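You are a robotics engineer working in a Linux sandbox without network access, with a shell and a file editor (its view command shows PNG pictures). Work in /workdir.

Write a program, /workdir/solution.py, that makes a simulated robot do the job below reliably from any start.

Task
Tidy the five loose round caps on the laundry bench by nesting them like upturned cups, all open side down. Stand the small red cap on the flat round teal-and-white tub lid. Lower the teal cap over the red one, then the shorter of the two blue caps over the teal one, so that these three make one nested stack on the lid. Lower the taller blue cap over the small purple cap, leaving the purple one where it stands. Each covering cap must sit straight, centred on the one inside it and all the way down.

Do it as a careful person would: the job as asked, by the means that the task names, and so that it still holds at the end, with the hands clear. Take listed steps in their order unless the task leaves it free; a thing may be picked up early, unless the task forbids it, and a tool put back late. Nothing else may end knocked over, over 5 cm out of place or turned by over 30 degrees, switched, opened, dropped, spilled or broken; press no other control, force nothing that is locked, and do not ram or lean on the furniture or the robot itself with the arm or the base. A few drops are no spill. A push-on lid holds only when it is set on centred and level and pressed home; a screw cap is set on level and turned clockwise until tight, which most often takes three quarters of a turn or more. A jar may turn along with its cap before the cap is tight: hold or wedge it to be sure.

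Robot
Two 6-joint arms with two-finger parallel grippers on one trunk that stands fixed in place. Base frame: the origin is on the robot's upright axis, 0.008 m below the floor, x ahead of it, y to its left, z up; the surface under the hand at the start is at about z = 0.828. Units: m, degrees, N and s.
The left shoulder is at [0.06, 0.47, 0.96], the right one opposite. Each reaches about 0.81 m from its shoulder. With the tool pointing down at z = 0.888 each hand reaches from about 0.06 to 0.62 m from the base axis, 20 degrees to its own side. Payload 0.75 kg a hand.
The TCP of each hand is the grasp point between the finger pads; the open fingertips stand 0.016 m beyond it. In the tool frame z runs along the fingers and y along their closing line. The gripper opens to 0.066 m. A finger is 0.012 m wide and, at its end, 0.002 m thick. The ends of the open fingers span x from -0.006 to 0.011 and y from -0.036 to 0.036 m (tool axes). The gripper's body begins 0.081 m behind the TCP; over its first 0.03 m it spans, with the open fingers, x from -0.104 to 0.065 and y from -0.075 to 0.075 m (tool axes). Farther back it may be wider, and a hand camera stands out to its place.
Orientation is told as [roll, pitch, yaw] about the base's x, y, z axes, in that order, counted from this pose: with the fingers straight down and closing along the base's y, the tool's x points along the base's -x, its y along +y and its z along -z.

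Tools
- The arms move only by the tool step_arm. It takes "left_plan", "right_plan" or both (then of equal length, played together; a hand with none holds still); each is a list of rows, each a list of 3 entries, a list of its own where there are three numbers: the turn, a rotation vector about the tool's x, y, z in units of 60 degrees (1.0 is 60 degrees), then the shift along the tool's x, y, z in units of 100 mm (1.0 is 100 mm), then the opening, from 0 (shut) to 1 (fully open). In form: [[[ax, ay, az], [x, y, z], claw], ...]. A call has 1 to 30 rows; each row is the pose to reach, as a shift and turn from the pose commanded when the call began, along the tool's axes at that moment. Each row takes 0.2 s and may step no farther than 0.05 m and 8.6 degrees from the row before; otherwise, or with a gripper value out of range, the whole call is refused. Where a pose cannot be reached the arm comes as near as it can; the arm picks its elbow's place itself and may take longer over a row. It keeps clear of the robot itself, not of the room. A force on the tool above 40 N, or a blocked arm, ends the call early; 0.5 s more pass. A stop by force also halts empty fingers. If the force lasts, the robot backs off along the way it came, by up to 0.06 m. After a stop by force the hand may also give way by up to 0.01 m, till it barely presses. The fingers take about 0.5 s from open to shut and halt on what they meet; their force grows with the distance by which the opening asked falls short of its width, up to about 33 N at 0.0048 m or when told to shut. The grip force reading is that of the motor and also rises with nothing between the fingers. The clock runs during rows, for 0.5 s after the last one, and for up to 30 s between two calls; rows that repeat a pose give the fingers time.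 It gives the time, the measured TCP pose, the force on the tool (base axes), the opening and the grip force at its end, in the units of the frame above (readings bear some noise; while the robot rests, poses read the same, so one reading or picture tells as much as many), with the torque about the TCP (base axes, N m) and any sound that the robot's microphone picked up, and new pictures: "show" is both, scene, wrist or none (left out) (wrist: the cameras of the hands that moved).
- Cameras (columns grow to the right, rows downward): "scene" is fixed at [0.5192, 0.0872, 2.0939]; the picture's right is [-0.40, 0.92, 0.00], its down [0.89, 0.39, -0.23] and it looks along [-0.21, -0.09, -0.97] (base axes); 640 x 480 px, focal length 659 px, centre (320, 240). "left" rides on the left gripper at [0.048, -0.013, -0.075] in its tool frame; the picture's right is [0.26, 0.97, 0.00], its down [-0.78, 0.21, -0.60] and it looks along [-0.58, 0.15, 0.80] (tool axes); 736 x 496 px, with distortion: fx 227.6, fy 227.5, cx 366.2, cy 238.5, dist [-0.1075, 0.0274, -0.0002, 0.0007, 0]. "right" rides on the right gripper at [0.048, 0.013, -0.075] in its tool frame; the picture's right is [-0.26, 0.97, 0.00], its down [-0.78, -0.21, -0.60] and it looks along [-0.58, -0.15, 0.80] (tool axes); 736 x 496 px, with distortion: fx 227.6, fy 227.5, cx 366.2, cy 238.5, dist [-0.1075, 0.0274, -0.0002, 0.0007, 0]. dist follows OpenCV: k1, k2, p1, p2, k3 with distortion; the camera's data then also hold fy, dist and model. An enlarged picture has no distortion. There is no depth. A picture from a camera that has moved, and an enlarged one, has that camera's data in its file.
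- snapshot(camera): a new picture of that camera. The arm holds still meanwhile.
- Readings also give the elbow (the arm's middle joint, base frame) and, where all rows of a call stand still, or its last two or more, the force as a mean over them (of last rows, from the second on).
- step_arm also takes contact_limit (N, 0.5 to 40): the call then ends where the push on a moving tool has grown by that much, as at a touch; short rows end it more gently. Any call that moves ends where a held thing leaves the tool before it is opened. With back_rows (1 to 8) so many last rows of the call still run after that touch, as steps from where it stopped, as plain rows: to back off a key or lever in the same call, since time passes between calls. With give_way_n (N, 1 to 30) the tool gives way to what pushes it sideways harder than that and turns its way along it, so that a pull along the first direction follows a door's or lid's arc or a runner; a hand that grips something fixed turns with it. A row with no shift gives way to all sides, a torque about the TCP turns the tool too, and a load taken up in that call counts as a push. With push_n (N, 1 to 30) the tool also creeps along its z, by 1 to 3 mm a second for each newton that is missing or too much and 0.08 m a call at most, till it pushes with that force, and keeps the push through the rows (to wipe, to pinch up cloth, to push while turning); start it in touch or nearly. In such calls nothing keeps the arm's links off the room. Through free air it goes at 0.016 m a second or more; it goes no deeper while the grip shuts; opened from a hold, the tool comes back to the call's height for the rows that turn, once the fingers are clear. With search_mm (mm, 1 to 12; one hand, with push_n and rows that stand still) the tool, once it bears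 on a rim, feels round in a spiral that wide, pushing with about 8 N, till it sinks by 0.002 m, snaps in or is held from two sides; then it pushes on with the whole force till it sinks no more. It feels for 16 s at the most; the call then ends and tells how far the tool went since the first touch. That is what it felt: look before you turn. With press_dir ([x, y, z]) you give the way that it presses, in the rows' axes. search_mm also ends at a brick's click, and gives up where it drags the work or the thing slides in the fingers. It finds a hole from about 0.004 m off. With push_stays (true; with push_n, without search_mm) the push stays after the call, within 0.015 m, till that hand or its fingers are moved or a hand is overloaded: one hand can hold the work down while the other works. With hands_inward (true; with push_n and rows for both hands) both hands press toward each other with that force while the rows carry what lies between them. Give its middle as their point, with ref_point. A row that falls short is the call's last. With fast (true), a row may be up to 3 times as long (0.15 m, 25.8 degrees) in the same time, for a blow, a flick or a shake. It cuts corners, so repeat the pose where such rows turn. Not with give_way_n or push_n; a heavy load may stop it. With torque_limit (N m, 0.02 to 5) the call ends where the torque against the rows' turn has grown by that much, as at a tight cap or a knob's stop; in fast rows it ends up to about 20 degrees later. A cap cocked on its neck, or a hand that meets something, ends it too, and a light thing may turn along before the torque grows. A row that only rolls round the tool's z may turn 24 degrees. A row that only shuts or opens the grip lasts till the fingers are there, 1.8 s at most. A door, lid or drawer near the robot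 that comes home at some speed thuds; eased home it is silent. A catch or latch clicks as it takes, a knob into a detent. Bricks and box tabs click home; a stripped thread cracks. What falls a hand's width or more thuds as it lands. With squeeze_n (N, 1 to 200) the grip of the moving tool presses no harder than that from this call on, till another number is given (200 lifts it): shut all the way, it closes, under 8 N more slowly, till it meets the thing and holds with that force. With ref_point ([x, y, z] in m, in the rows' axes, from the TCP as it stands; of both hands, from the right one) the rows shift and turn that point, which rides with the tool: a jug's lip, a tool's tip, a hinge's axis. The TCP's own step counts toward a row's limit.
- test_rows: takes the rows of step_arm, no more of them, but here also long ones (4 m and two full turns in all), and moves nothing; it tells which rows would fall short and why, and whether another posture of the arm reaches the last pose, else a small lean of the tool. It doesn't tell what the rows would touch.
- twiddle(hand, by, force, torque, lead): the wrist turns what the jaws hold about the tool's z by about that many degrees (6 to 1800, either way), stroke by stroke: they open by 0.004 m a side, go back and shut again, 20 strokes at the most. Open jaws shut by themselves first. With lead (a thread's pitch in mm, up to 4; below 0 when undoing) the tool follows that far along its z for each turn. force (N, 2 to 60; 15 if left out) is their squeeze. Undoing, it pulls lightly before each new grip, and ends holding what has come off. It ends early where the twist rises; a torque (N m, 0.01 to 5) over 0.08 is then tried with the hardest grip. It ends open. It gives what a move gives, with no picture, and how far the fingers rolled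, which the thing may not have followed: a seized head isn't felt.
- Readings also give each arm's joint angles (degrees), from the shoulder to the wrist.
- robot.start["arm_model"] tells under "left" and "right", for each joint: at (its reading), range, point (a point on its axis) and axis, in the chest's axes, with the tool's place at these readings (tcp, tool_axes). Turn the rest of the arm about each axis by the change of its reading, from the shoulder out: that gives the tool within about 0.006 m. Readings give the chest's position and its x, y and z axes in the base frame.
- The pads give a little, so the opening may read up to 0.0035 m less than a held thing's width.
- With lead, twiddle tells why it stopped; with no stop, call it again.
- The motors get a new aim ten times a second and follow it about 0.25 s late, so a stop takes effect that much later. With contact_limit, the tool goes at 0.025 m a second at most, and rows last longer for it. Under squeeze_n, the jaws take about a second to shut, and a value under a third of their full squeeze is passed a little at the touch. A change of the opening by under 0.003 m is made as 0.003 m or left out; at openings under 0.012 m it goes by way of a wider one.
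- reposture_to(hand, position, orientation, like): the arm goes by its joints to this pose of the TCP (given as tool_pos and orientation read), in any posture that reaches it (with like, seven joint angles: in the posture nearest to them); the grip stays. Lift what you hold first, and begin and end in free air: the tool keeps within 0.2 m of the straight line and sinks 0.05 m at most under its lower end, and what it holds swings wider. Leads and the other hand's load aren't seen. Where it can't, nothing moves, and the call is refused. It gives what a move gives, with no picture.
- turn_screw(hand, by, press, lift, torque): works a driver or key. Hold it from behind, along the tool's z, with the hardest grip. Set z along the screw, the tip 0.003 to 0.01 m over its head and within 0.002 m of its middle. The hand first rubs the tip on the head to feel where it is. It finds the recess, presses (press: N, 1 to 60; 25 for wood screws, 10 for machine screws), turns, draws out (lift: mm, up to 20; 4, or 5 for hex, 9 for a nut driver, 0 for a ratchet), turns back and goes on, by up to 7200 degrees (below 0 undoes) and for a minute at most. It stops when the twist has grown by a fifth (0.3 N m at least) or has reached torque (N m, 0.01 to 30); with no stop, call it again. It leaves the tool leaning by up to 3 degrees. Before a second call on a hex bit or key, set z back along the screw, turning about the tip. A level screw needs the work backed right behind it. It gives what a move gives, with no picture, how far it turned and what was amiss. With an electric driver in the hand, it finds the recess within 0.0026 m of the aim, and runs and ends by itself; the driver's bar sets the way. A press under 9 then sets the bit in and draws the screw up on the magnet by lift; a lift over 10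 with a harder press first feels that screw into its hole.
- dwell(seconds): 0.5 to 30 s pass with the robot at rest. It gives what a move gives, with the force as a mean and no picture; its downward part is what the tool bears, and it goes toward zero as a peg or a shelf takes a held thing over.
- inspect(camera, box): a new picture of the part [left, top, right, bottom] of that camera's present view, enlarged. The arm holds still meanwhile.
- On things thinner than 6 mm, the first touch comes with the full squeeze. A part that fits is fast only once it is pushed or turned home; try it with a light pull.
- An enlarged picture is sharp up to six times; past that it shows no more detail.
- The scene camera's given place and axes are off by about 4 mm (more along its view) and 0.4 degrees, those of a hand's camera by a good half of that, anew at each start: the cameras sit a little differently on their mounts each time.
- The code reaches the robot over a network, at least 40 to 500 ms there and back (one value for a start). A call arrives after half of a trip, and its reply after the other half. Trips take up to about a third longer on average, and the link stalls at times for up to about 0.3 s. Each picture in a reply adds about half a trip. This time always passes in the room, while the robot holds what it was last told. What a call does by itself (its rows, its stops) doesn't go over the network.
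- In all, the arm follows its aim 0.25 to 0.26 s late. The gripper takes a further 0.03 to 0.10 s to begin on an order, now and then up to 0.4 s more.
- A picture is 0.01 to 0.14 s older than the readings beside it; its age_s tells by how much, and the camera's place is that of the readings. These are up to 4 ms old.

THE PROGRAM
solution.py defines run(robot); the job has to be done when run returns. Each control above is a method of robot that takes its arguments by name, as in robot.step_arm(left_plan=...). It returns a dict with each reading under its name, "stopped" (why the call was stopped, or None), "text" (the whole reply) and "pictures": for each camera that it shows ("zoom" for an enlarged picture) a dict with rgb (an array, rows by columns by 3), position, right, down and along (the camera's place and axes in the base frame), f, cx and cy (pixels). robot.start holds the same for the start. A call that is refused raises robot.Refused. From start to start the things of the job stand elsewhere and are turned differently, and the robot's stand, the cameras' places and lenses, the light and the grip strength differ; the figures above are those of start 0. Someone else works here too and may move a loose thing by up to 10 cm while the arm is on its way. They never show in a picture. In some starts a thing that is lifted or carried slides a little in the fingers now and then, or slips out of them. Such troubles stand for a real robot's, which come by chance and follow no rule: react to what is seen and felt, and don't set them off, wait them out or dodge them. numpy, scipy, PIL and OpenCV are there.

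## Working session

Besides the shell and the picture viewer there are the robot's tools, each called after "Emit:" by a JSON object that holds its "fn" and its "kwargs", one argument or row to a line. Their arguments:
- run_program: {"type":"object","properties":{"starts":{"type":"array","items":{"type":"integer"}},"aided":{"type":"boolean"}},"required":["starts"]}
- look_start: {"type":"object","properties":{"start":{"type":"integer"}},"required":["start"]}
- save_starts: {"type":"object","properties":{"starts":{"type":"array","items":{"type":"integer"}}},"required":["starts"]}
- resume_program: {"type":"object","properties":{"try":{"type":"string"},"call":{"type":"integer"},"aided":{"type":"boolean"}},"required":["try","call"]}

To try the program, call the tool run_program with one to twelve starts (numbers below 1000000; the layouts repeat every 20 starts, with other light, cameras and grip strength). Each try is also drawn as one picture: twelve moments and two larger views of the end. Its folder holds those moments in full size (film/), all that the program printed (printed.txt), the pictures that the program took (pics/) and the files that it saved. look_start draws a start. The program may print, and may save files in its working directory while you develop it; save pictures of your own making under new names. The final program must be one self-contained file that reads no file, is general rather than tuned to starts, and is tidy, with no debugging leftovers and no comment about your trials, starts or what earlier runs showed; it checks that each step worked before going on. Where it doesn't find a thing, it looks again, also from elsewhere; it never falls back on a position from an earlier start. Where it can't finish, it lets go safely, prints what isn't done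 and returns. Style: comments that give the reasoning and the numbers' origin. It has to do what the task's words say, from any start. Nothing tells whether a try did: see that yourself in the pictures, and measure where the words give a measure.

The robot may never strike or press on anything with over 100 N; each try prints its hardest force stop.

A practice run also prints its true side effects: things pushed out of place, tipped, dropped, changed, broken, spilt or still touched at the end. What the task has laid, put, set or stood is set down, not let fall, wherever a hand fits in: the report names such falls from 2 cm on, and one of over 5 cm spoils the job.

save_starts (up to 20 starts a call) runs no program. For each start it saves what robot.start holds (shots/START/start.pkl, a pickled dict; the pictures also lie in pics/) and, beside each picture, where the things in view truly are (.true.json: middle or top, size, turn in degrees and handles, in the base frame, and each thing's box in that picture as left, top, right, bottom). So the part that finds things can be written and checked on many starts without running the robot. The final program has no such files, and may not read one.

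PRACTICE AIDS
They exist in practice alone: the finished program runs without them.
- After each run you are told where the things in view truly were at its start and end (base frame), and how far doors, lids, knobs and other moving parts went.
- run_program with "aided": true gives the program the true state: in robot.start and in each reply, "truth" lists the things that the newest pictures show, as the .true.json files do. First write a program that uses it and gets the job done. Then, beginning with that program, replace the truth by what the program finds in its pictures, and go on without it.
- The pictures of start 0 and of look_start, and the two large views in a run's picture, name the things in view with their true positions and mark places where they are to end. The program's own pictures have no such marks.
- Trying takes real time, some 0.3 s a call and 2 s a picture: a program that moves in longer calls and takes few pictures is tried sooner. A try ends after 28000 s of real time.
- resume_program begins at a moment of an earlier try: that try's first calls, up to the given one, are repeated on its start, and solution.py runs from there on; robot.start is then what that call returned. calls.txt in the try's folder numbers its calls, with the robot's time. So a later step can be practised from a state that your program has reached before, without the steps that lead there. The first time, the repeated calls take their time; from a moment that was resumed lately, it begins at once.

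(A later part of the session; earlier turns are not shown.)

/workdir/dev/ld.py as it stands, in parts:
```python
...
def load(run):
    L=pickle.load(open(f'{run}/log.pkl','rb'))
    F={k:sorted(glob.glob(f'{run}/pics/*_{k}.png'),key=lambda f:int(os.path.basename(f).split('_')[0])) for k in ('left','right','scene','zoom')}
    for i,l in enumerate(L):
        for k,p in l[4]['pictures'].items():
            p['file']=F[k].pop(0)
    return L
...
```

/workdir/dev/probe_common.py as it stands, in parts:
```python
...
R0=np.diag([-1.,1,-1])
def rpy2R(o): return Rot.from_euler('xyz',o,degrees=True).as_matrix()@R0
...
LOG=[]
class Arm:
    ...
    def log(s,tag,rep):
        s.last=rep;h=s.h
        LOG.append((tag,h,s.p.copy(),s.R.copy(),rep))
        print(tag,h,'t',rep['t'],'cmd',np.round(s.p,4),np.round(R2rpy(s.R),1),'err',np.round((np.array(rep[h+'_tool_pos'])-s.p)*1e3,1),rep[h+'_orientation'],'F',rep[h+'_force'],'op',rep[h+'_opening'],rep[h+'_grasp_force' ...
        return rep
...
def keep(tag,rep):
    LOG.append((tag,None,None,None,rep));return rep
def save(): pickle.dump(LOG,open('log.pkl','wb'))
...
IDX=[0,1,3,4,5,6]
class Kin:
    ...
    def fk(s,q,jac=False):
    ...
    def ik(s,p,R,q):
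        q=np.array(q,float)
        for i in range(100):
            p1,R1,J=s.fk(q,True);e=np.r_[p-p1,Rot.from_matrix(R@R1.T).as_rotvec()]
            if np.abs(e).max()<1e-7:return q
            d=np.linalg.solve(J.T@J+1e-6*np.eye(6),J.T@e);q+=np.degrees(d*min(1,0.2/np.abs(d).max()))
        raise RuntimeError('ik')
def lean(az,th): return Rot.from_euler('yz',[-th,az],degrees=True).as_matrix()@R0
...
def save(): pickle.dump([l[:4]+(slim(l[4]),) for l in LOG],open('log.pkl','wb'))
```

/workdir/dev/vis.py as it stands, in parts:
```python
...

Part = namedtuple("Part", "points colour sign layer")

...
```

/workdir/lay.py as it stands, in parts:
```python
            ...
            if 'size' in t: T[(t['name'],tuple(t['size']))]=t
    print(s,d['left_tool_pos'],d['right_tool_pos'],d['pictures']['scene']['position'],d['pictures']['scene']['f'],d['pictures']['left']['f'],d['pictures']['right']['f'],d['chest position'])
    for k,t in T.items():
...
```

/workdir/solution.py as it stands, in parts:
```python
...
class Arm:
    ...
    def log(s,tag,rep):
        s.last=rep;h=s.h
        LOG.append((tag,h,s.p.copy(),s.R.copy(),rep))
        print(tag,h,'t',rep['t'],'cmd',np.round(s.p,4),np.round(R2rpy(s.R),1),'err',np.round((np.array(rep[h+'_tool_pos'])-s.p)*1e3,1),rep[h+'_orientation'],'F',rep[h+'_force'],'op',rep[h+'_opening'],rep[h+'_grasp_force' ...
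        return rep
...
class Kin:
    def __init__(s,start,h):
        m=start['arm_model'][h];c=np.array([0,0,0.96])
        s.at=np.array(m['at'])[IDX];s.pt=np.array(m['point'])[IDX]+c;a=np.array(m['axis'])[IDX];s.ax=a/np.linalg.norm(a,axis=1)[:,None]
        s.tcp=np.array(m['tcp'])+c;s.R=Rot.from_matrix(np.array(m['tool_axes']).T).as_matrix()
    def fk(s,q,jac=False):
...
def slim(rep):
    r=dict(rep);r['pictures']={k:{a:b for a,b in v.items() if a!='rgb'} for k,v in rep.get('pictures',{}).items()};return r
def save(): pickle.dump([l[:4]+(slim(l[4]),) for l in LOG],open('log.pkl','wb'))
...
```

```bash
cd /workdir; cat dev/probe_common.py > solution.py; cat >> solution.py <<'E'
class A2:
    def __init__(s,robot,h):
        s.r=robot;s.h=h;s.K=Kin(robot.start,h);s.sy=0.47 if h=='left' else -0.47
        s.lag={1:np.array([.18,-.1,.15,.3,.1,.35]),-1:np.array([-.1,-2.4,-.5,-.3,-.5,-.3])}
        p=np.array([0.33,0.42*np.sign(s.sy),1.08]);s.read(robot.reposture_to(hand=h,position=list(p),orientation=[0,0,0]));s.u=s.K.ik(p,R0,s.q)
    def read(s,r):
        s.p=np.array(r[s.h+'_tool_pos']);s.R=rpy2R(r[s.h+'_orientation']);s.q=s.K.ik(s.p,s.R,np.array(r[s.h+'_joint angles'])[IDX]);s.rep=r
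    def ori(s,p,th):return lean(np.degrees(np.arctan2(p[1]-s.sy,p[0]-0.06)),th)
    def send(s,us):
        p0,R_=s.K.fk(s.u);rows=[]
        for u in us:
            p,R=s.K.fk(u);rows.append([list(Rot.from_matrix(R_.T@R).as_rotvec(degrees=True)/60),list(R_.T@(p-p0)*10),1])
        s.read(s.r.step_arm(**{s.h+'_plan':rows}));s.u=us[-1]
    def move(s,p,R,n,tag):
        rv=Rot.from_matrix(R@s.R.T).as_rotvec();qs=[s.q]
        for k in range(1,n+1):
            f=k/n;f=0.5*f+0.5*np.sin(f*np.pi/2)
            qs.append(s.K.ik(s.p+(p-s.p)*f,Rot.from_rotvec(rv*f).as_matrix()@s.R,qs[-1]))
        lag=s.u-s.q;us=[];dead=np.array([.02,.05,.05,.3,.1,.3])/n
        for a,b in zip(qs,qs[1:]):
            new=np.where(b-a>dead,s.lag[1],np.where(b-a<-dead,s.lag[-1],lag))
            if not us:us.append(a+0.8*new+0.2*lag)
            lag=new;us.append(b+lag)
        q0=s.q;u0=s.u;s.send(us+[us[-1]])
        LOG.append((tag,s.h,dict(q0=q0,u0=u0,goal=qs[-1],q=s.q,u=s.u,err=lean(np.degrees(np.arctan2(p[1]-s.sy,p[0]-0.06)),0).T@(s.p-p)*[-1,1,-1],n=n),None,s.rep))
        for d in (1,-1):
            m=((s.q-q0)*d>0.15)&((qs[-1]-qs[-2])*d>dead)
            s.lag[d][m]+=0.4*((s.u-s.q)-s.lag[d])[m]
def run(robot):
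    try: run2(robot)
    finally: save()
def run2(robot):
    keep('start',robot.start);rng=np.random.default_rng(0)
    arms=[A2(robot,'left'),A2(robot,'right')]
    for A in arms:
        c=np.array([0.44,0.05,0.97])
        A.move(c,A.ori(c,35),20,'far')
        for i in range(24):
            p=c+rng.normal(size=3)*0.002;A.move(p,A.ori(p,35),[1,3,8][i%3],'small')
        for k in range(4):
            A.move(c,A.ori(c,35),6,'up')
            for i in range(3):A.move(c,A.ori(c,35),3,'again')
            for i in range(1,7):
                p=c-[0,0,0.008*i];A.move(p,A.ori(p,35),[3,8][k%2],'down')
        p=np.array([0.33,A.sy,1.08]);A.move(p,A.ori(p,20),20,'far')
        print(A.lag)
E
cat > dev/an5.py <<'E'
import sys,pickle,numpy as np
np.set_printoptions(linewidth=200,suppress=True,precision=2)
D={}
for run in sys.argv[1:]:
    L=pickle.load(open(run+'/log.pkl','rb'))
    for tag,h,d,_,r in L[1:]:D.setdefault((tag,d['n']),[]).append(np.r_[d['err']*1e3,d['q']-d['goal']])
for k,v in D.items():
    v=np.array(v);print(k,len(v),'rms',np.sqrt((v**2).mean(0)),'max',np.abs(v[:,:3]).max(0))
E
```

```text
(no output)
```

Emit:
{"fn": "run_program", "kwargs": {
  "starts": [1,2],
  "aided": true
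}}

```text
start 1: the program ran to its end; ended at 319 s after 134 calls; force stops 0; side effects: none; picture: runs/005_start1/film.png
truly, at the start (base frame, m): lid middle [0.303, 0.154, 0.836], turned -86.0 degrees; lid middle [0.411, 0.051, 0.827], turned -86.0 degrees; lid middle [0.399, 0.221, 0.84], turned -86.0 degrees; lid middle [0.453, -0.116, 0.842], turned -86.0 degrees; lid middle [0.347, -0.184, 0.848], turned -86.0 degrees; lid middle [0.319, -0.065, 0.834], turned -86.0 degrees
truly, at the end (base frame, m): lid middle [0.303, 0.154, 0.836], turned -86.0 degrees; lid middle [0.411, 0.051, 0.827], turned -86.0 degrees; lid middle [0.399, 0.221, 0.84], turned -86.0 degrees; lid middle [0.453, -0.116, 0.842], turned -86.0 degrees; lid middle [0.347, -0.184, 0.848], turned -86.0 degrees; lid middle [0.319, -0.065, 0.834], turned -86.0 degrees; plastic hanger middle [0.603, 0.481, 0.825], turned -86.0 degrees; sponge middle [0.577, -0.523, 0.839]; rack light button middle [0.582, -0.332, 0.838], slid to -0.0 (shut 0.0, open 0.002); fan remote middle [0.63, -0.419, 0.83], turned -91.0 degrees; drying rack remote middle [0.624, -0.334, 0.83], turned -82.0 degrees
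truly, parts that move: rack light button slides from 0 (shut) to 2 (open) mm: -0 at the start, -0 to -0 on the way, -0 at the end
{1: array([ 0.08468121, -0.19853501, -0.08360524,  0.2359001 ,  0.01267247,
        0.06660319]), -1: array([-0.22833692, -1.89952101, -0.84821289,  0.03902867, -0.10584804,
       -0.40209296])}
{1: array([ 0.07212998, -0.40429511, -0.03208938, -0.04525949,  0.01050111,
        0.25351429]), -1: array([ 4.95330102e-03, -2.05775649e+00, -8.26839176e-01, -1.42054874e-01,
       -2.44330183e-01, -3.26879323e-04])}

start 2: the program ran to its end; ended at 273 s after 134 calls; force stops 0; side effects: none; picture: runs/005_start2/film.png
truly, at the start (base frame, m): lid middle [0.372, 0.197, 0.833], turned -92.0 degrees; lid middle [0.469, 0.085, 0.824], turned -92.0 degrees; lid middle [0.474, 0.255, 0.837], turned -92.0 degrees; lid middle [0.494, -0.086, 0.839], turned -92.0 degrees; lid middle [0.383, -0.143, 0.845], turned -92.0 degrees; lid middle [0.366, -0.023, 0.831], turned -92.0 degrees; plastic hanger middle [0.703, 0.493, 0.822], turned -92.0 degrees; rack stop button middle [0.652, -0.312, 0.834], slid to -0.0 (shut 0.0, open 0.002); drying rack remote middle [0.643, -0.32, 0.826], turned -88.0 degrees
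truly, at the end (base frame, m): lid middle [0.372, 0.197, 0.833], turned -92.0 degrees; lid middle [0.469, 0.085, 0.824], turned -92.0 degrees; lid middle [0.474, 0.255, 0.837], turned -92.0 degrees; lid middle [0.494, -0.086, 0.839], turned -92.0 degrees; lid middle [0.383, -0.143, 0.845], turned -92.0 degrees; lid middle [0.366, -0.023, 0.831], turned -92.0 degrees; sponge middle [0.578, -0.504, 0.835]; fan remote middle [0.641, -0.405, 0.826], turned -97.0 degrees; plastic hanger middle [0.703, 0.493, 0.822], turned -92.0 degrees; drying rack remote middle [0.643, -0.32, 0.826], turned -88.0 degrees; rack stop button middle [0.652, -0.312, 0.834], slid to -0.0 (shut 0.0, open 0.002)
truly, parts that move: rack stop button slides from 0 (shut) to 2 (open) mm: -0 at the start, -0 to -0 on the way, -0 at the end
{1: array([ 0.07530142, -0.22249772,  0.03826508,  0.07385681,  0.0789091 ,
        0.24074613]), -1: array([-0.15991123, -1.78455412, -0.6506387 , -0.16572043, -0.37686085,
       -0.2294989 ])}
{1: array([ 0.07457563, -0.32421373, -0.08760316,  0.21955447, -0.00931168,
        0.05407859]), -1: array([-0.0622192 , -2.32489448, -0.62921917, -0.04819279, -0.22643126,
       -0.03898425])}
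```

```bash
cd /workdir; python3 dev/an5.py runs/*_start1 runs/*_start2
```

```text
('far', 20) 8 rms [2.69 0.84 6.36 0.13 1.19 0.41 0.27 0.27 0.24] max [4.   1.42 8.1 ]
('small', 1) 32 rms [0.72 0.85 2.11 0.1  0.16 0.29 0.28 0.29 0.29] max [1.63 2.06 7.54]
('small', 3) 32 rms [0.63 0.68 2.06 0.09 0.18 0.22 0.29 0.21 0.28] max [1.59 1.32 8.27]
('small', 8) 32 rms [0.8  0.85 1.33 0.07 0.15 0.26 0.27 0.3  0.34] max [2.38 2.03 3.38]
('up', 6) 16 rms [0.62 0.59 0.76 0.07 0.12 0.25 0.29 0.26 0.21] max [1.63 1.07 1.7 ]
('again', 3) 48 rms [0.56 0.74 1.15 0.06 0.09 0.22 0.29 0.23 0.25] max [1.69 1.5  3.1 ]
('down', 3) 48 rms [0.46 0.62 1.17 0.04 0.13 0.19 0.31 0.27 0.31] max [1.5  1.57 2.6 ]
('down', 8) 48 rms [0.35 0.63 0.99 0.05 0.1  0.24 0.24 0.3  0.26] max [0.76 2.32 2.2 ]
```

```bash
cd /workdir; cat > dev/main.py <<'E'
"""Nest the five caps: red, teal and short blue on the tub lid, tall blue over purple.

The scene camera gives a map of the bench and checks every finished step.  The arm's
readings are off by millimetres and degrees, while the tightest pair of caps leaves
about 2 mm all round, so all fine work is steered by the hand's own camera, in which
fingers, held cap and target are measured against one another.  The hand leans
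outward: that is what lets it reach the lid, and its camera then looks in under the
held cap.

Lengths are metres and joint angles degrees, except where a name or comment says mm.
"""
from collections import namedtuple

import cv2
import numpy as np
from scipy.ndimage import gaussian_filter1d, uniform_filter1d
from scipy.spatial.transform import Rotation

MM = 0.001
DEG = np.pi / 180
UP = np.array([0.0, 0.0, 1.0])
LEVEL = np.eye(3)
TOOL_DOWN = np.diag([-1.0, 1.0, -1.0])  # the tool's axes at orientation [0, 0, 0]


class Trouble(Exception):
    """A step went otherwise than planned; the bench has to be looked over afresh."""


def turn(vector):
    return Rotation.from_rotvec(vector).as_matrix()


def turn_vector(matrix):
    return Rotation.from_matrix(matrix).as_rotvec()


def righting(axis):
    """The smallest turn that stands this axis upright."""
    return Rotation.align_vectors([UP], [axis])[0].as_matrix()


def flat(vector):
    """The horizontal length of a vector."""
    return float(np.hypot(vector[0], vector[1]))


# ---------------------------------------------------------------------------- shapes

# A convex piece of a thing.  sign is 1 where the colour lies inside its outline and -1
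# where it lies outside; a piece hides the pieces of its own and of higher layers.
Part = namedtuple("Part", "points colour sign layer")
Shape = namedtuple("Shape", "radius height parts")
Pose = namedtuple("Pose", "axes foot")  # foot: the middle of the rim that it stands on


def rings(profile_mm):
    """Points on a body of revolution, from (radius, height) pairs."""
    a = np.linspace(0, 2 * np.pi, 96, endpoint=False)
    return MM * np.vstack([np.c_[r * np.cos(a), r * np.sin(a), np.full_like(a, z)]
                           for r, z in profile_mm])


def cup(foot, top, height, fillet):
    """An upturned cup with these radii at foot and top and a rounded top edge (mm)."""
    arc = np.linspace(0, np.pi / 2, 5)
    edge = zip(top - fillet * (1 - np.cos(arc)), height - fillet * (1 - np.sin(arc)))
    return rings([(foot, 0.3), *edge])


def cap_shape(colour, radius, height, foot, top, fillet):
    parts = [Part(cup(foot, top, height, fillet), colour, 1, 0)]
    if foot < radius:  # a bead runs round the rim
        parts.append(Part(rings([(radius, 0.3), (radius, 1.5)]), colour, 1, 0))
    return Shape(radius * MM, height * MM, parts)


# Sizes in mm: radius and height, then the wall's radius at foot and top and the
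# rounding of the top edge, as measured in enlarged side views.
LID_FLOOR = 8.4 * MM  # the lid's flat middle, which bears the white label
SHAPES = {
    "lid": Shape(56 * MM, 9.6 * MM, [Part(cup(56, 56, 9.6, 1.2), "teal", 1, 2),
                                     Part(rings([(40.4, LID_FLOOR / MM)]), "teal", -1, 1)]),
    "red": cap_shape("red", 18, 28, 17.7, 17.7, 2.0),
    "teal": cap_shape("teal", 25, 36, 24.6, 24.5, 1.3),
    "purple": cap_shape("purple", 20, 24, 19.7, 19.6, 2.0),
    "short blue": cap_shape("blue", 29, 40, 28.6, 28.5, 1.3),
    "tall blue": cap_shape("blue", 28.5, 52, 28.5, 27.2, 3.8),
}
STEPS = [("red", "lid"), ("teal", "red"), ("short blue", "teal"), ("tall blue", "purple")]

# Corners of the last 20 mm of a finger, in tool axes with y counted from its tip's
# inner edge, as the hand camera shows them at different openings.
FINGERTIP = MM * np.array([(8.5, 0, 16), (-1.5, 0, 16), (8.5, 2.3, 16), (-1.5, 2.3, 16),
                           (11.6, 2.1, -4), (-8.9, 2.1, -4), (11.6, 14, -4), (-8.9, 14, -4)])
KNUCKLE = MM * np.array([(x, y, -45) for x in (-24, 32) for y in (6, 38)])
# The underside of the gripper's body (81 mm behind the TCP, 75 mm to either side) and
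# of the camera, which stands out to x = 65 mm.
BODY = MM * np.array([(35, y, z) for y in range(-75, 76, 25) for z in (-81, -111)]
                     + [(65, y, z) for y in (-25, 0, 25) for z in (-75, -95)])
PINCH = MM * np.array([2, 0, 6])  # the middle of the pads, 10 mm behind their tips


def fingers(points, opening):
    """These points of a finger on both fingers, in tool axes."""
    return [(points + [0, opening / 2, 0]) * [1, side, 1] for side in (1, -1)]


def placed(points, pose):
    return points @ pose.axes.T + pose.foot


# ---------------------------------------------------------------------------- seeing

# Middle and half width of each plastic's hue, in degrees in the plane of log colour
# ratios, which does not change with brightness.  The bench's wood lies near 40.
HUES = {"red": (-3, 20), "teal": (172, 26), "blue": (222, 24), "purple": (282, 36)}
# How far an edge is sought from the expected outline in the passes of a fit.
WIDE = MM * np.array([7, 7, 5, 4, 3, 2, 1.2, 1.2])
NARROW = MM * np.array([3, 2, 1.2, 1.2])
# The share of its outline that has to be matched for a thing to count as seen.  Glossy
# walls mirror the bench, so even a perfect fit may lack a third of it.
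SEEN = 0.45


def camera_pose(picture):
    axes = np.c_[picture["right"], picture["down"], picture["along"]]
    return Pose(Rotation.from_matrix(axes).as_matrix(), np.array(picture["position"], float))


class View:
    """A picture with its camera.  A ray is a point of the undistorted picture at f = 1."""

    def __init__(self, picture, camera=None):
        self.axes, self.position = camera or camera_pose(picture)
        self.f = picture["f"]
        self.centre = np.array([picture["cx"], picture["cy"]]) - 0.5
        self.dist = (0, 0) if picture.get("dist") is None else picture["dist"][:2]
        rgb = cv2.GaussianBlur(picture["rgb"].astype(np.float32), (0, 0), 0.8) + 6
        self.size = np.array(rgb.shape[1::-1])
        self.root = np.sqrt(rgb)  # evens out the grain between light and shade
        r, g, b = cv2.split(np.log(rgb))
        self.chroma, self.hue = cv2.cartToPolar(r - (g + b) / 2, 0.866 * (g - b),
                                                angleInDegrees=True)
        self.tints = {}

    def tint(self, colour):
        """How much each pixel has of this colour, from 0 to 1."""
        if colour not in self.tints:
            if colour == "dark":
                level = 2 * np.log(self.root).mean(2)
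                tint = np.clip((np.percentile(level, 70) - level - 0.2) / 0.5, 0, 1)
            else:
                # A colour cast gives grey a chroma up to 0.12; the plastics have about 0.6.
                middle, half = HUES[colour]
                off = np.abs((self.hue - middle + 180) % 360 - 180)
                tint = (np.clip((half - off) / 8 + 0.5, 0, 1)
                        * np.clip((self.chroma - 0.12) / 0.5, 0, 1))
            self.tints[colour] = tint.astype(np.float32)
        return self.tints[colour]

    def rays(self, points):
        """The rays to these points, and the points' depths."""
        local = (np.atleast_2d(points) - self.position) @ self.axes
        depth = np.maximum(local[:, 2], MM)
        return local[:, :2] / depth[:, None], depth

    def pixels(self, rays):
        r2 = (rays ** 2).sum(-1, keepdims=True)
        return rays * (1 + self.dist[0] * r2 + self.dist[1] * r2 ** 2) * self.f + self.centre

    def shows(self, rays):
        at = self.pixels(rays)
        return ((at > 1) & (at < self.size - 2)).all(-1)

    def sample(self, image, rays):
        at = self.pixels(rays).astype(np.float32)
        return cv2.remap(image, at[..., 0], at[..., 1], cv2.INTER_LINEAR,
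                         borderMode=cv2.BORDER_REPLICATE)

    def hull(self, points):
        """Those points of a convex body that lie on its outline, in order."""
        points = points[self.rays(points)[1] > 8 * MM]
        if len(points) < 3:
            return points[:0]
        rays = (1000 * self.rays(points)[0]).astype(np.float32)
        return points[cv2.convexHull(rays, returnPoints=False)[:, 0]]

    def outline(self, hull):
        """A point every 0.8 mm round a hull, with the outward normals in the picture."""
        loop = np.vstack([hull, hull[:1]])
        run = np.r_[0, np.cumsum(np.linalg.norm(np.diff(loop, axis=0), axis=1))]
        at = np.arange(0, run[-1], 0.8 * MM)
        points = np.stack([np.interp(at, run, c) for c in loop.T], 1)
        rays = self.rays(points)[0]
        normals = (np.roll(rays, -1, 0) - np.roll(rays, 1, 0))[:, ::-1] * [1, -1]
        return points, normals / (np.linalg.norm(normals, axis=1, keepdims=True) + 1e-12)

    def covered(self, hull, points, margin):
        """Which points appear inside this hull or within the margin of it."""
        if not len(hull):
            return np.zeros(len(points), bool)
        polygon = (1000 * self.rays(hull)[0]).astype(np.float32)
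        rays, depth = self.rays(points)
        inside = [cv2.pointPolygonTest(polygon, ray, True) for ray in (1000 * rays).tolist()]
        return np.array(inside) / 1000 * depth > -margin

    def box(self, points, margin):
        """The part of the picture to enlarge so that it holds these points."""
        rays, depth = self.rays(points)
        at = np.clip(self.pixels(rays), 0, self.size)
        span = np.ptp(at, axis=0) + 2 * margin * self.f / np.median(depth)
        size = self.size * np.clip((span / self.size).max(), 1 / 6, 0.7)
        corner = np.clip((at.min(0) + at.max(0) - size) / 2, 0, self.size - size)
        return [int(v) for v in (*corner, *(corner + size))]


def match(view, shape, foot, within, screens=()):
    """Slide a standing thing over its level to where its colour fills its outline best.

    The view has to be free of distortion.  Gives the new foot and the contrast there:
    1 for full colour inside and none around, 0 for nothing.
    """
    points = shape.parts[0].points
    rise = UP * shape.height / 2
    start, depth = view.rays(foot + rise)
    scale = min(1.0, depth[0] / view.f / MM)  # 1 mm a pixel is fine enough here

    def polygon(body):
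        return np.int32(np.round(view.pixels(view.rays(view.hull(body))[0]) * scale))

    tint = cv2.resize(view.tint(shape.parts[0].colour), None, fx=scale, fy=scale,
                      interpolation=cv2.INTER_AREA) - 0.3
    for screen in screens:
        if len(view.hull(screen)):
            cv2.fillPoly(tint, [polygon(screen)], 0)
    for _ in range(3):
        corners = np.clip(polygon(points + foot), -50, np.array(tint.shape[::-1]) + 50)
        origin = corners.min(0) - 5
        w, h = corners.max(0) - origin + 6
        body = np.zeros((h, w), np.float32)
        for part in shape.parts:
            cv2.fillPoly(body, [np.int32(polygon(part.points + foot) - origin)], max(part.sign, 0))
        template = 2 * body - cv2.dilate(body, np.ones((9, 9)))
        padded = cv2.copyMakeBorder(tint, h, h, w, w, cv2.BORDER_CONSTANT, value=0)
        score = cv2.matchTemplate(padded, template, cv2.TM_CCORR) + 0.3 * template.sum()
        shifts = np.dstack(np.indices(score.shape)[::-1]) - (w, h) - origin
        rays = view.rays(foot + rise)[0] + shifts / scale / view.f
        score[np.linalg.norm(rays - start, axis=2) * depth > within] = -np.inf
        best = np.unravel_index(score.argmax(), score.shape)
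        ray = view.axes @ np.r_[rays[best], 1]
        if not np.isfinite(score[best]) or ray[2] > -0.1:
            return foot, 0.0
        foot = view.position + ray * (foot + rise - view.position)[2] / ray[2] - rise
    return foot, score[best] / max(body.sum(), 1)


def find_edges(view, part, points, normals, reach):
    """Along each normal, the sharpest step near which the part's colour ends."""
    rays, depth = view.rays(points)
    step = 0.5 * np.median(depth) / view.f
    band = max(int(1.3 * MM / step), 5) | 1
    half = int(reach / step) + 2 + 4 * band
    offsets = np.arange(-half, half + 1) * step * part.sign
    lines = rays[:, None] + normals[:, None] * (offsets / depth[:, None])[..., None]
    tint = uniform_filter1d(view.sample(view.tint(part.colour), lines), band, axis=1)
    # A wall seen at a grazing angle loses its colour some millimetres short of its edge.
    near, *deeper = (np.roll(tint, k * band + band // 2 + 1, 1) for k in range(3))
    drop = np.maximum(near, 0.7 * np.maximum(*deeper)) - np.roll(tint, -band // 2 - 1, 1)
    slope = np.linalg.norm(
        gaussian_filter1d(view.sample(view.root, lines), 1.2, axis=1, order=1), axis=2)
    score = slope * np.clip(drop + 0.05, 0, 0.35)
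    best = score[:, 4 * band:-4 * band].argmax(1) + 4 * band
    row = np.arange(len(best))
    for _ in range(2):
        best += np.argmax([slope[row, best + k] for k in (-1, 0, 1)], axis=0) - 1
    low, peak, high = (slope[row, best + k] for k in (-1, 0, 1))
    between = np.clip(0.5 * (high - low) / np.maximum(2 * peak - low - high, 1e-9), -1, 1)
    found = rays + normals * ((offsets[best] + between * step * part.sign) / depth)[:, None]
    return found, (drop[row, best] > 0.03) & (peak > 0.08) & view.shows(found)


def visible_edges(view, parts, poses, screens, reach):
    """The edges found along the unhidden outlines, and how many points were tried."""
    hulls = [view.hull(placed(part.points, pose)) for part, pose in zip(parts, poses)]
    edges, tried = [], 0
    for i, (part, pose) in enumerate(zip(parts, poses)):
        if not len(hulls[i]):
            continue
        points, normals = view.outline(hulls[i])
        free = view.shows(view.rays(points)[0])
        for j, other in enumerate(parts):
            if j != i and other.layer <= part.layer:
                free &= ~view.covered(hulls[j], points, 1.5 * MM * (other.layer < part.layer))
        for screen in screens:
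            free &= ~view.covered(view.hull(screen), points, 1.5 * MM)
        if free.any():
            points, normals = points[free], normals[free]
            found, good = find_edges(view, part, points, normals, reach)
            edges.append((i, (points[good] - pose.foot) @ pose.axes, normals[good], found[good]))
            tried += len(points)
    return edges, tried


def misses(view, edges, poses):
    """How far each outline point lies from its edge, as a length at the thing."""
    out = [np.zeros(0)]
    for i, points, normals, found in edges:
        rays, depth = view.rays(placed(points, poses[i]))
        out.append(((rays - found) * normals).sum(1) * depth)
    return np.concatenate(out)


def fit(view, parts, poses_at, spread, reaches, screens=()):
    """Move the parts till their outlines lie on the picture's edges.

    poses_at(x) gives the parts' poses; x is expected to be zero within spread.  Gives x
    and the share of the outline that ends within 0.4 mm (the ribs' depth) of an edge.
    """
    x = np.zeros(len(spread))
    stiffness = np.diag(np.array(spread) ** -2.0)
    for reach in reaches:
        edges, tried = visible_edges(view, parts, poses_at(x), screens, reach)
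        for scale in (reach / 2, reach / 4, reach / 6):
            miss = misses(view, edges, poses_at(x))
            slopes = np.stack([(misses(view, edges, poses_at(x + d)) - miss) / 1e-5
                               for d in 1e-5 * np.eye(len(x))], 1)
            weighted = slopes.T / (0.4 * MM * (1 + (miss / scale) ** 2)) ** 2
            x -= np.linalg.solve(weighted @ slopes + stiffness, weighted @ miss + stiffness @ x)
    close = np.abs(misses(view, edges, poses_at(x))) < 0.4 * MM
    return x, close.sum() / max(tried, 20)


def fit_thing(view, name, pose, shift, tilt, reaches, screens=()):
    """The pose of one thing, expected within shift (x, y, z) and tilt of this one."""
    parts = SHAPES[name].parts

    def poses_at(x):
        return [Pose(pose.axes @ turn([x[3], x[4], 0]), pose.foot + x[:3])] * len(parts)

    x, share = fit(view, parts, poses_at, [*shift, tilt, tilt], reaches, screens)
    return poses_at(x)[0], share


def fit_stack(view, name, lid, offset, shift, tilt, screens):
    """The lid's pose and the offset from its foot of the cap that stands on it."""
    cap_parts, lid_parts = SHAPES[name].parts, SHAPES["lid"].parts

    def poses_at(x):
        below = Pose(lid.axes @ turn([x[3], x[4], 0]), lid.foot + x[:3])
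        above = Pose(below.axes, placed(offset + [x[5], x[6], 0], below))
        return [above] * len(cap_parts) + [below] * len(lid_parts)

    spread = [*shift, tilt, tilt, 0.5 * MM, 0.5 * MM]
    x, share = fit(view, cap_parts + lid_parts, poses_at, spread, NARROW, screens)
    return poses_at(x)[-1], offset + [x[5], x[6], 0], share


# ---------------------------------------------------------------------------- moving

JOINTS = [0, 1, 3, 4, 5, 6]  # the third of the seven listed joints is fixed
# How far each joint's command has to lead it to keep it turning upward and downward in
# its reading (friction and sag).  The shoulder's lead grows with its load and is given
# per metre of reach.  These are typical values; each arm refines its own as it moves.
LEAD = {1: np.array([0.09, -0.4, 0.0, 0.15, 0.0, 0.2]),
        -1: np.array([-0.1, -3.7, -0.7, -0.1, -0.25, -0.2])}
LEAD_RANGE = np.array([0.15, 1.5, 0.5, 0.2, 0.3, 0.2])
STILL = np.array([0.02, 0.05, 0.05, 0.3, 0.1, 0.3])  # a joint asked for less is left alone
FAST, SLOW = 18 * MM, 2.5 * MM  # the way made in a row of 0.2 s
SQUEEZE = 8  # N: many times a cap's weight, yet little enough to leave it round


class Arm:
    """One arm with its camera.

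    tool is the TCP's place as read, with its axes corrected by bend, the tilt that the
    camera sees against the bench.  shift leads from the map to the places as read.
    """

    def __init__(self, robot, side):
        self.robot, self.side = robot, side
        model = robot.start["arm_model"][side]
        chest = np.array(robot.start["chest position"])
        self.rest = np.array(model["at"])[JOINTS]
        self.limits = np.array(model["range"])[JOINTS]
        self.pivots = np.array(model["point"])[JOINTS] + chest
        axes = np.array(model["axis"])[JOINTS]
        self.joint_axes = axes / np.linalg.norm(axes, axis=1, keepdims=True)
        self.rest_tool = Pose(Rotation.from_matrix(np.transpose(model["tool_axes"])).as_matrix(),
                              model["tcp"] + chest)
        self.shoulder = self.pivots[1]
        # Straight ahead of the shoulder the hand is out of the scene camera's and the
        # other arm's way.
        self.home = np.array([0.33, self.shoulder[1], 1.06])
        self.lead = {way: lead.copy() for way, lead in LEAD.items()}
        self.bend, self.shift = LEVEL, np.zeros(3)
        self.has_looked = False
        self.claw = 1.0
        self.read(robot.start)
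        self.command = self.joints
        camera = camera_pose(robot.start["pictures"][side])
        self.mount = Pose(self.reading.axes.T @ camera.axes,
                          (camera.foot - self.reading.foot) @ self.reading.axes)
        self.lens = View(robot.start["pictures"][side], self.mount)  # in tool axes

    @property
    def tool(self):
        return Pose(self.reading.axes @ self.bend, self.reading.foot)

    def read(self, reply):
        angles = reply[self.side + "_orientation"]
        self.reading = Pose(Rotation.from_euler("xyz", angles, degrees=True).as_matrix() @ TOOL_DOWN,
                            np.array(reply[self.side + "_tool_pos"]))
        self.opening = reply[self.side + "_opening"]
        # The joints are told to 0.1 degrees, 1 mm at the hand; the pose is finer.
        coarse = np.array(reply[self.side + "_joint angles"])[JOINTS]
        fine = self.solve(self.reading, coarse)
        self.joints = coarse if fine is None else fine

    def forward(self, joints):
        """The tool's pose as it would be read at these joint angles, and the Jacobian."""
        link = Pose(LEVEL, np.zeros(3))
        axes, pivots = [], []
        for axis, pivot, angle in zip(self.joint_axes, self.pivots, (joints - self.rest) * DEG):
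            axes.append(link.axes @ axis)
            pivots.append(placed(pivot, link))
            turned = link.axes @ turn(axis * angle)
            link = Pose(turned, pivots[-1] - turned @ pivot)
        tool = Pose(link.axes @ self.rest_tool.axes, placed(self.rest_tool.foot, link))
        return tool, np.hstack([np.cross(axes, tool.foot - np.array(pivots)), axes]).T

    def solve(self, pose, joints):
        """The joint angles near these at which the tool reads this pose, or None."""
        for _ in range(60):
            now, jacobian = self.forward(joints)
            error = np.r_[pose.foot - now.foot, turn_vector(pose.axes @ now.axes.T)]
            if np.abs(error).max() < 1e-6:
                inside = (joints > self.limits[:, 0]) & (joints < self.limits[:, 1])
                return joints if inside.all() else None
            step = np.linalg.solve(jacobian.T @ jacobian + 1e-6 * np.eye(6), jacobian.T @ error)
            joints = joints + step / DEG * min(1, 0.3 / np.abs(step).max())
        return None

    def bearing(self, place):
        return np.arctan2(*(place - self.shoulder)[1::-1]) / DEG

    def leaning(self, place, lean, swing=0):
        """Tool axes with level jaws, the fingers leaning away from the shoulder (degrees)."""
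        angles = [-lean, self.bearing(place) + swing]
        return Rotation.from_euler("yz", angles, degrees=True).as_matrix() @ TOOL_DOWN

    def at_ease(self, axes, place):
        """Whether this pose keeps elbow and wrist well clear of being stretched straight."""
        waist = self.bearing(place) * self.joint_axes[0, 2]
        joints = self.solve(Pose(axes @ self.bend.T, place), np.array([waist, 20, 90, 0, 40, 0]))
        return joints is not None and joints[2] > 28 and joints[4] > 14

    def check(self, reply):
        """Take a reply's readings.  A stopped call leaves the commanded pose unknown."""
        self.read(reply)
        if reply["stopped"]:
            self.command = None
            raise Trouble(f"the {self.side} arm stopped: {reply['stopped']}")

    def reposture(self, pose):
        """Go to an absolute pose, after which the commanded pose is known."""
        angles = Rotation.from_matrix(pose.axes @ TOOL_DOWN).as_euler("xyz", degrees=True)
        self.check(self.robot.reposture_to(hand=self.side, position=pose.foot.tolist(),
                                           orientation=angles.tolist(),
                                           like=np.insert(self.joints, 2, 0).tolist()))
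        self.command = self.solve(pose, self.joints)

    def step(self, rows, **options):
        self.check(self.robot.step_arm(**{self.side + "_plan": rows}, **options))

    def send(self, commands):
        """Command these joint angles one after another, as rows of tool poses."""
        for first in range(0, len(commands), 30):
            batch = commands[first:first + 30]
            start = self.forward(self.command)[0]
            poses = [self.forward(command)[0] for command in batch]
            self.step([[(turn_vector(start.axes.T @ pose.axes) / (60 * DEG)).tolist(),
                        ((pose.foot - start.foot) @ start.axes / 0.1).tolist(), self.claw]
                       for pose in poses])
            self.command = batch[-1]

    def lead_scale(self, place):
        return np.array([1, flat(place - self.shoulder), 1, 1, 1, 1])

    def move(self, place, axes, pace=SLOW):
        """Take the TCP straight to a pose, leading each joint by its friction.

        Without the lead, the shoulder's dead band alone is worth 30 mm of height.
        """
        start, before = self.reading, self.joints
        twist = turn_vector(axes @ self.bend.T @ start.axes.T)
        count = int(max(3, np.linalg.norm(place - start.foot) / pace + 1,
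                        np.linalg.norm(twist) / (4 * DEG) + 1))
        joints, lead, commands = before, self.command - before, []
        for part in np.arange(1, count + 1) / count:
            part = (part + np.sin(part * np.pi / 2)) / 2  # eases into the end
            at = start.foot + (place - start.foot) * part
            ahead = self.solve(Pose(turn(twist * part) @ start.axes, at), joints)
            if ahead is None:
                raise Trouble(f"the {self.side} arm cannot reach {np.round(place, 3)}")
            ways = np.sign(ahead - joints) * (np.abs(ahead - joints) > STILL / count)
            needed = np.select([ways == way for way in self.lead],
                               [value * self.lead_scale(at) for value in self.lead.values()], lead)
            if np.abs(needed - lead).max() > 0.4:  # take up the slack before going on
                commands.append(joints + 0.8 * needed + 0.2 * lead)
            joints, lead = ahead, needed
            commands.append(joints + lead)
        self.send(commands + commands[-1:])
        shown = (self.command - self.joints) / self.lead_scale(place)
        for way, value in self.lead.items():
            turned = (ways == way) & ((self.joints - before) * way > 0.15)
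            likely = np.clip(shown, LEAD[way] - LEAD_RANGE, LEAD[way] + LEAD_RANGE)
            value[turned] += 0.3 * (likely - value)[turned]

    def settle(self, place, axes, pace=SLOW, within=0.6 * MM):
        """Move, and touch up: every move ends some 0.7 mm astray, 1 mm in height."""
        for _ in range(5):
            self.move(place, axes, pace)
            error = place - self.reading.foot
            if flat(error) < within and abs(error[2]) < 2 * within:
                break

    def grip(self, claw):
        self.claw = claw
        self.step([[[0, 0, 0], [0, 0, 0], claw]] * 4, squeeze_n=SQUEEZE)

    def enlarge(self, points_in_tool, margin):
        box = self.lens.box(points_in_tool, margin)
        return self.robot.inspect(camera=self.side, box=box)["pictures"]["zoom"]

    def look(self, points, margin):
        """An enlarged view of these points."""
        picture = self.enlarge((points - self.tool.foot) @ self.tool.axes, margin)
        # The arm may have crept on since the last reply; the picture tells where it is now.
        camera = camera_pose(picture)
        axes = camera.axes @ self.mount.axes.T
        self.reading = Pose(axes, camera.foot - axes @ self.mount.foot)
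        joints = self.solve(self.reading, self.joints)
        self.joints = self.joints if joints is None else joints
        return View(picture, Pose(self.tool.axes @ self.lens.axes,
                                  placed(self.lens.position, self.tool)))

    def finger_screens(self):
        return [placed(finger, self.tool)
                for finger in fingers(np.vstack([FINGERTIP, KNUCKLE]), self.opening)]

    def find_camera(self):
        """Find from the open fingertips where the camera truly sits on its mount."""
        parts = [Part(tip, "dark", 1, 0) for tip in fingers(FINGERTIP, self.opening)]
        inward = np.array([0, -np.sign(self.home[1]), 0])
        for aside in (0.0, 0.08, 0.16):  # in case something dark lies behind a fingertip
            if aside:
                self.move(self.home + aside * inward, TOOL_DOWN, FAST)
            picture = self.enlarge(np.vstack([part.points for part in parts]), 5 * MM)
            offset, share = fit(View(picture, self.mount), parts,
                                lambda x: [Pose(LEVEL, x)] * 2, [10 * MM] * 3, WIDE)
            if share > SEEN:
                self.lens.position = self.mount.foot - offset
                return
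        raise Trouble(f"the {self.side} camera does not show its fingertips")


# ---------------------------------------------------------------------------- the job

# The middle of the stretch of bench that the hands reach, and its radius; the height is
# only a first guess, which the lid's size in the picture replaces.
BENCH_MIDDLE, BENCH_RADIUS = np.array([0.40, 0.0, 0.82]), 0.45
CLEAR = 12 * MM  # the room left when passing over or beside things
LEANS = (35, 40, 30, 45, 25, 50, 20, 55)  # degrees, the best first
SWINGS = (0, 12, -12, 24, -24, 36, -36, 50, -50, 70, -70, 90, -90)
CENTRED = 2 * MM  # a cover farther than this from its inner cap's axis is set again
ON_LID = 8 * MM  # the same for the red cap: the stack then stays on the flat label


class Job:
    def __init__(self, robot):
        self.robot = robot
        self.arms = [Arm(robot, "left"), Arm(robot, "right")]
        self.bench = BENCH_MIDDLE[2]
        self.at = {}  # the map: each thing's foot where it was last seen
        self.seen = set()  # the things that the last survey showed
        self.held = None  # the name of the cap in the hand
        self.hold = None  # its pose in tool axes

    # ---- the scene camera

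    def on_lid(self, foot):
        return flat(foot - self.at["lid"]) < 30 * MM

    def standing(self, foot):
        """This foot at the height of what it stands on."""
        return np.r_[foot[:2], self.bench + LID_FLOOR * self.on_lid(foot)]

    def close_up(self, scene, foot):
        box = scene.box(foot + 20 * MM * UP, 68 * MM)
        return View(self.robot.inspect(camera="scene", box=box)["pictures"]["zoom"])

    def survey_lid(self, scene):
        foot, _ = match(scene, SHAPES["lid"], np.r_[BENCH_MIDDLE[:2], self.bench], BENCH_RADIUS)
        pose, share = fit_thing(self.close_up(scene, foot), "lid", Pose(LEVEL, foot),
                                [30 * MM] * 3, 0.01 * DEG, WIDE)
        if share < SEEN:
            return
        self.seen.add("lid")
        if "lid" not in self.at:
            self.bench = pose.foot[2]
            self.at["lid"] = pose.foot
        # Keep one bench height, so that surveys compare; what stands on the lid goes with it.
        sight = pose.foot - scene.position
        moved = pose.foot + sight * (self.bench - pose.foot[2]) / sight[2] - self.at["lid"]
        for name in [name for name, foot in self.at.items() if self.on_lid(foot)]:
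            self.at[name] = self.at[name] + moved

    def survey_caps(self, scene, names):
        """Find the caps of one colour; the two blue ones are told apart by their outlines."""
        shape, screens, fits = SHAPES[names[0]], [], []
        for spot in range(len(names)):
            foot, contrast = match(scene, shape, np.r_[BENCH_MIDDLE[:2], self.bench],
                                   BENCH_RADIUS, screens)
            if contrast < 0.25:
                break
            screens.append(shape.parts[0].points + foot)
            view = self.close_up(scene, foot)
            for name in names:
                pose, share = fit_thing(view, name, Pose(LEVEL, self.standing(foot)),
                                        [10 * MM, 10 * MM, 0.01 * MM], 0.01 * DEG, WIDE[2:])
                fits.append((share, spot, name, pose.foot))
        while fits:
            share, spot, name, foot = max(fits, key=lambda f: f[0])
            fits = [f for f in fits if f[1] != spot and f[2] != name]
            if share > SEEN:
                self.at[name] = foot
                self.seen.add(name)

    def survey(self):
        scene = View(self.robot.snapshot(camera="scene")["pictures"]["scene"])
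        self.seen = set()
        self.survey_lid(scene)
        if "lid" not in self.at:
            raise Trouble("the lid is not in sight")
        for names in (["red"], ["teal"], ["purple"], ["short blue", "tall blue"]):
            self.survey_caps(scene, names)

    def undone(self):
        """The steps that the map shows to be open, in their order."""
        def done(cap, base):
            if cap not in self.at or base not in self.at:
                return False
            off = flat(self.at[cap] - self.at[base])
            return off < ON_LID if base == "lid" else off < CENTRED and base not in self.seen

        return [step for step in STEPS if not done(*step)]

    # ---- planning

    @staticmethod
    def grip_height(cap):
        """The pads take a cap just under its rounded top edge, the tips clear of the bench."""
        return SHAPES[cap].height * 0.7 - MM

    def room(self, points, but):
        """The least distance from these points of the map to the things on the bench."""
        gaps = [np.inf]
        for name in set(self.at) - set(but):
            offsets = points - self.at[name]
            aside = np.hypot(offsets[:, 0], offsets[:, 1]) - SHAPES[name].radius
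            gaps.append(np.maximum(aside, offsets[:, 2] - SHAPES[name].height).min())
        return min(gaps)

    def best_swing(self, arm, cap, foot, lean):
        """The least swing that leaves the open hand room at this foot, with that room."""
        hand = np.vstack([BODY, *fingers(np.vstack([FINGERTIP, KNUCKLE]), 0.066)])
        here = [name for name, at in self.at.items() if flat(at - foot) < 15 * MM] + ["lid", cap]
        best = (-np.inf, None)
        for swing in SWINGS:
            axes = arm.leaning(foot, lean, swing)
            place = foot + UP * self.grip_height(cap) - axes @ PINCH
            room = min(self.room(placed(hand, Pose(axes, place)), here), CLEAR)
            if room > best[0] and all(arm.at_ease(axes, place + arm.shift + UP * rise)
                                      for rise in (0, 60 * MM)):
                best = (room, swing)
        return best

    def plan(self, cap, base):
        """The arm and lean that suit both ends of the way: the cap keeps its lean in the hand."""
        ends = self.at[cap], self.at[base]
        best = (2 * MM, None, None)
        for arm in sorted(self.arms, key=lambda a: flat(ends[0] - a.shoulder)):
            for lean in LEANS:
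                room = min(self.best_swing(arm, cap, end, lean)[0] for end in ends)
                if room >= CLEAR:
                    return arm, lean
                if room > best[0]:
                    best = (room, arm, lean)
        if best[1] is None:
            raise Trouble(f"no hand can take the {cap} cap to its place")
        return best[1:]

    # ---- the hand camera

    def held_pose(self, arm):
        return Pose(arm.tool.axes @ self.hold.axes, placed(self.hold.foot, arm.tool))

    def note_hold(self, arm, pose):
        self.hold = Pose(arm.tool.axes.T @ pose.axes, (pose.foot - arm.tool.foot) @ arm.tool.axes)

    def watch_held(self, arm, view):
        """Measure anew how the cap sits in the fingers, as it may have slid."""
        for reaches in (NARROW, WIDE):
            pose, share = fit_thing(view, self.held, self.held_pose(arm), [5 * MM] * 3,
                                    5 * DEG, reaches)
            if share > SEEN + 0.15 * (reaches is NARROW):
                self.note_hold(arm, pose)
                return
        raise Trouble(f"the {self.held} cap is not seen between the fingers")

    def watch(self, arm, name, fresh=False):
        """Look at a standing thing, and at the held cap; gives the thing's foot as read.

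        fresh: the hand has come some way, so the thing has to be sought first.  Otherwise
        it is tracked, and the last estimate stands for as much as is hidden of it.
        """
        below = "lid" if self.on_lid(self.at[name]) else name
        expected = self.at[below] + arm.shift
        bodies = [SHAPES[n].parts[0].points + self.at[n] + arm.shift for n in {name, below}]
        if self.held:
            bodies.append(placed(SHAPES[self.held].parts[0].points, self.held_pose(arm)))
        view = arm.look(np.vstack(bodies), (25 if fresh else 8) * MM)
        screens = arm.finger_screens()
        if self.held:
            self.watch_held(arm, view)
            screens.append(placed(np.vstack([part.points for part in SHAPES[self.held].parts]),
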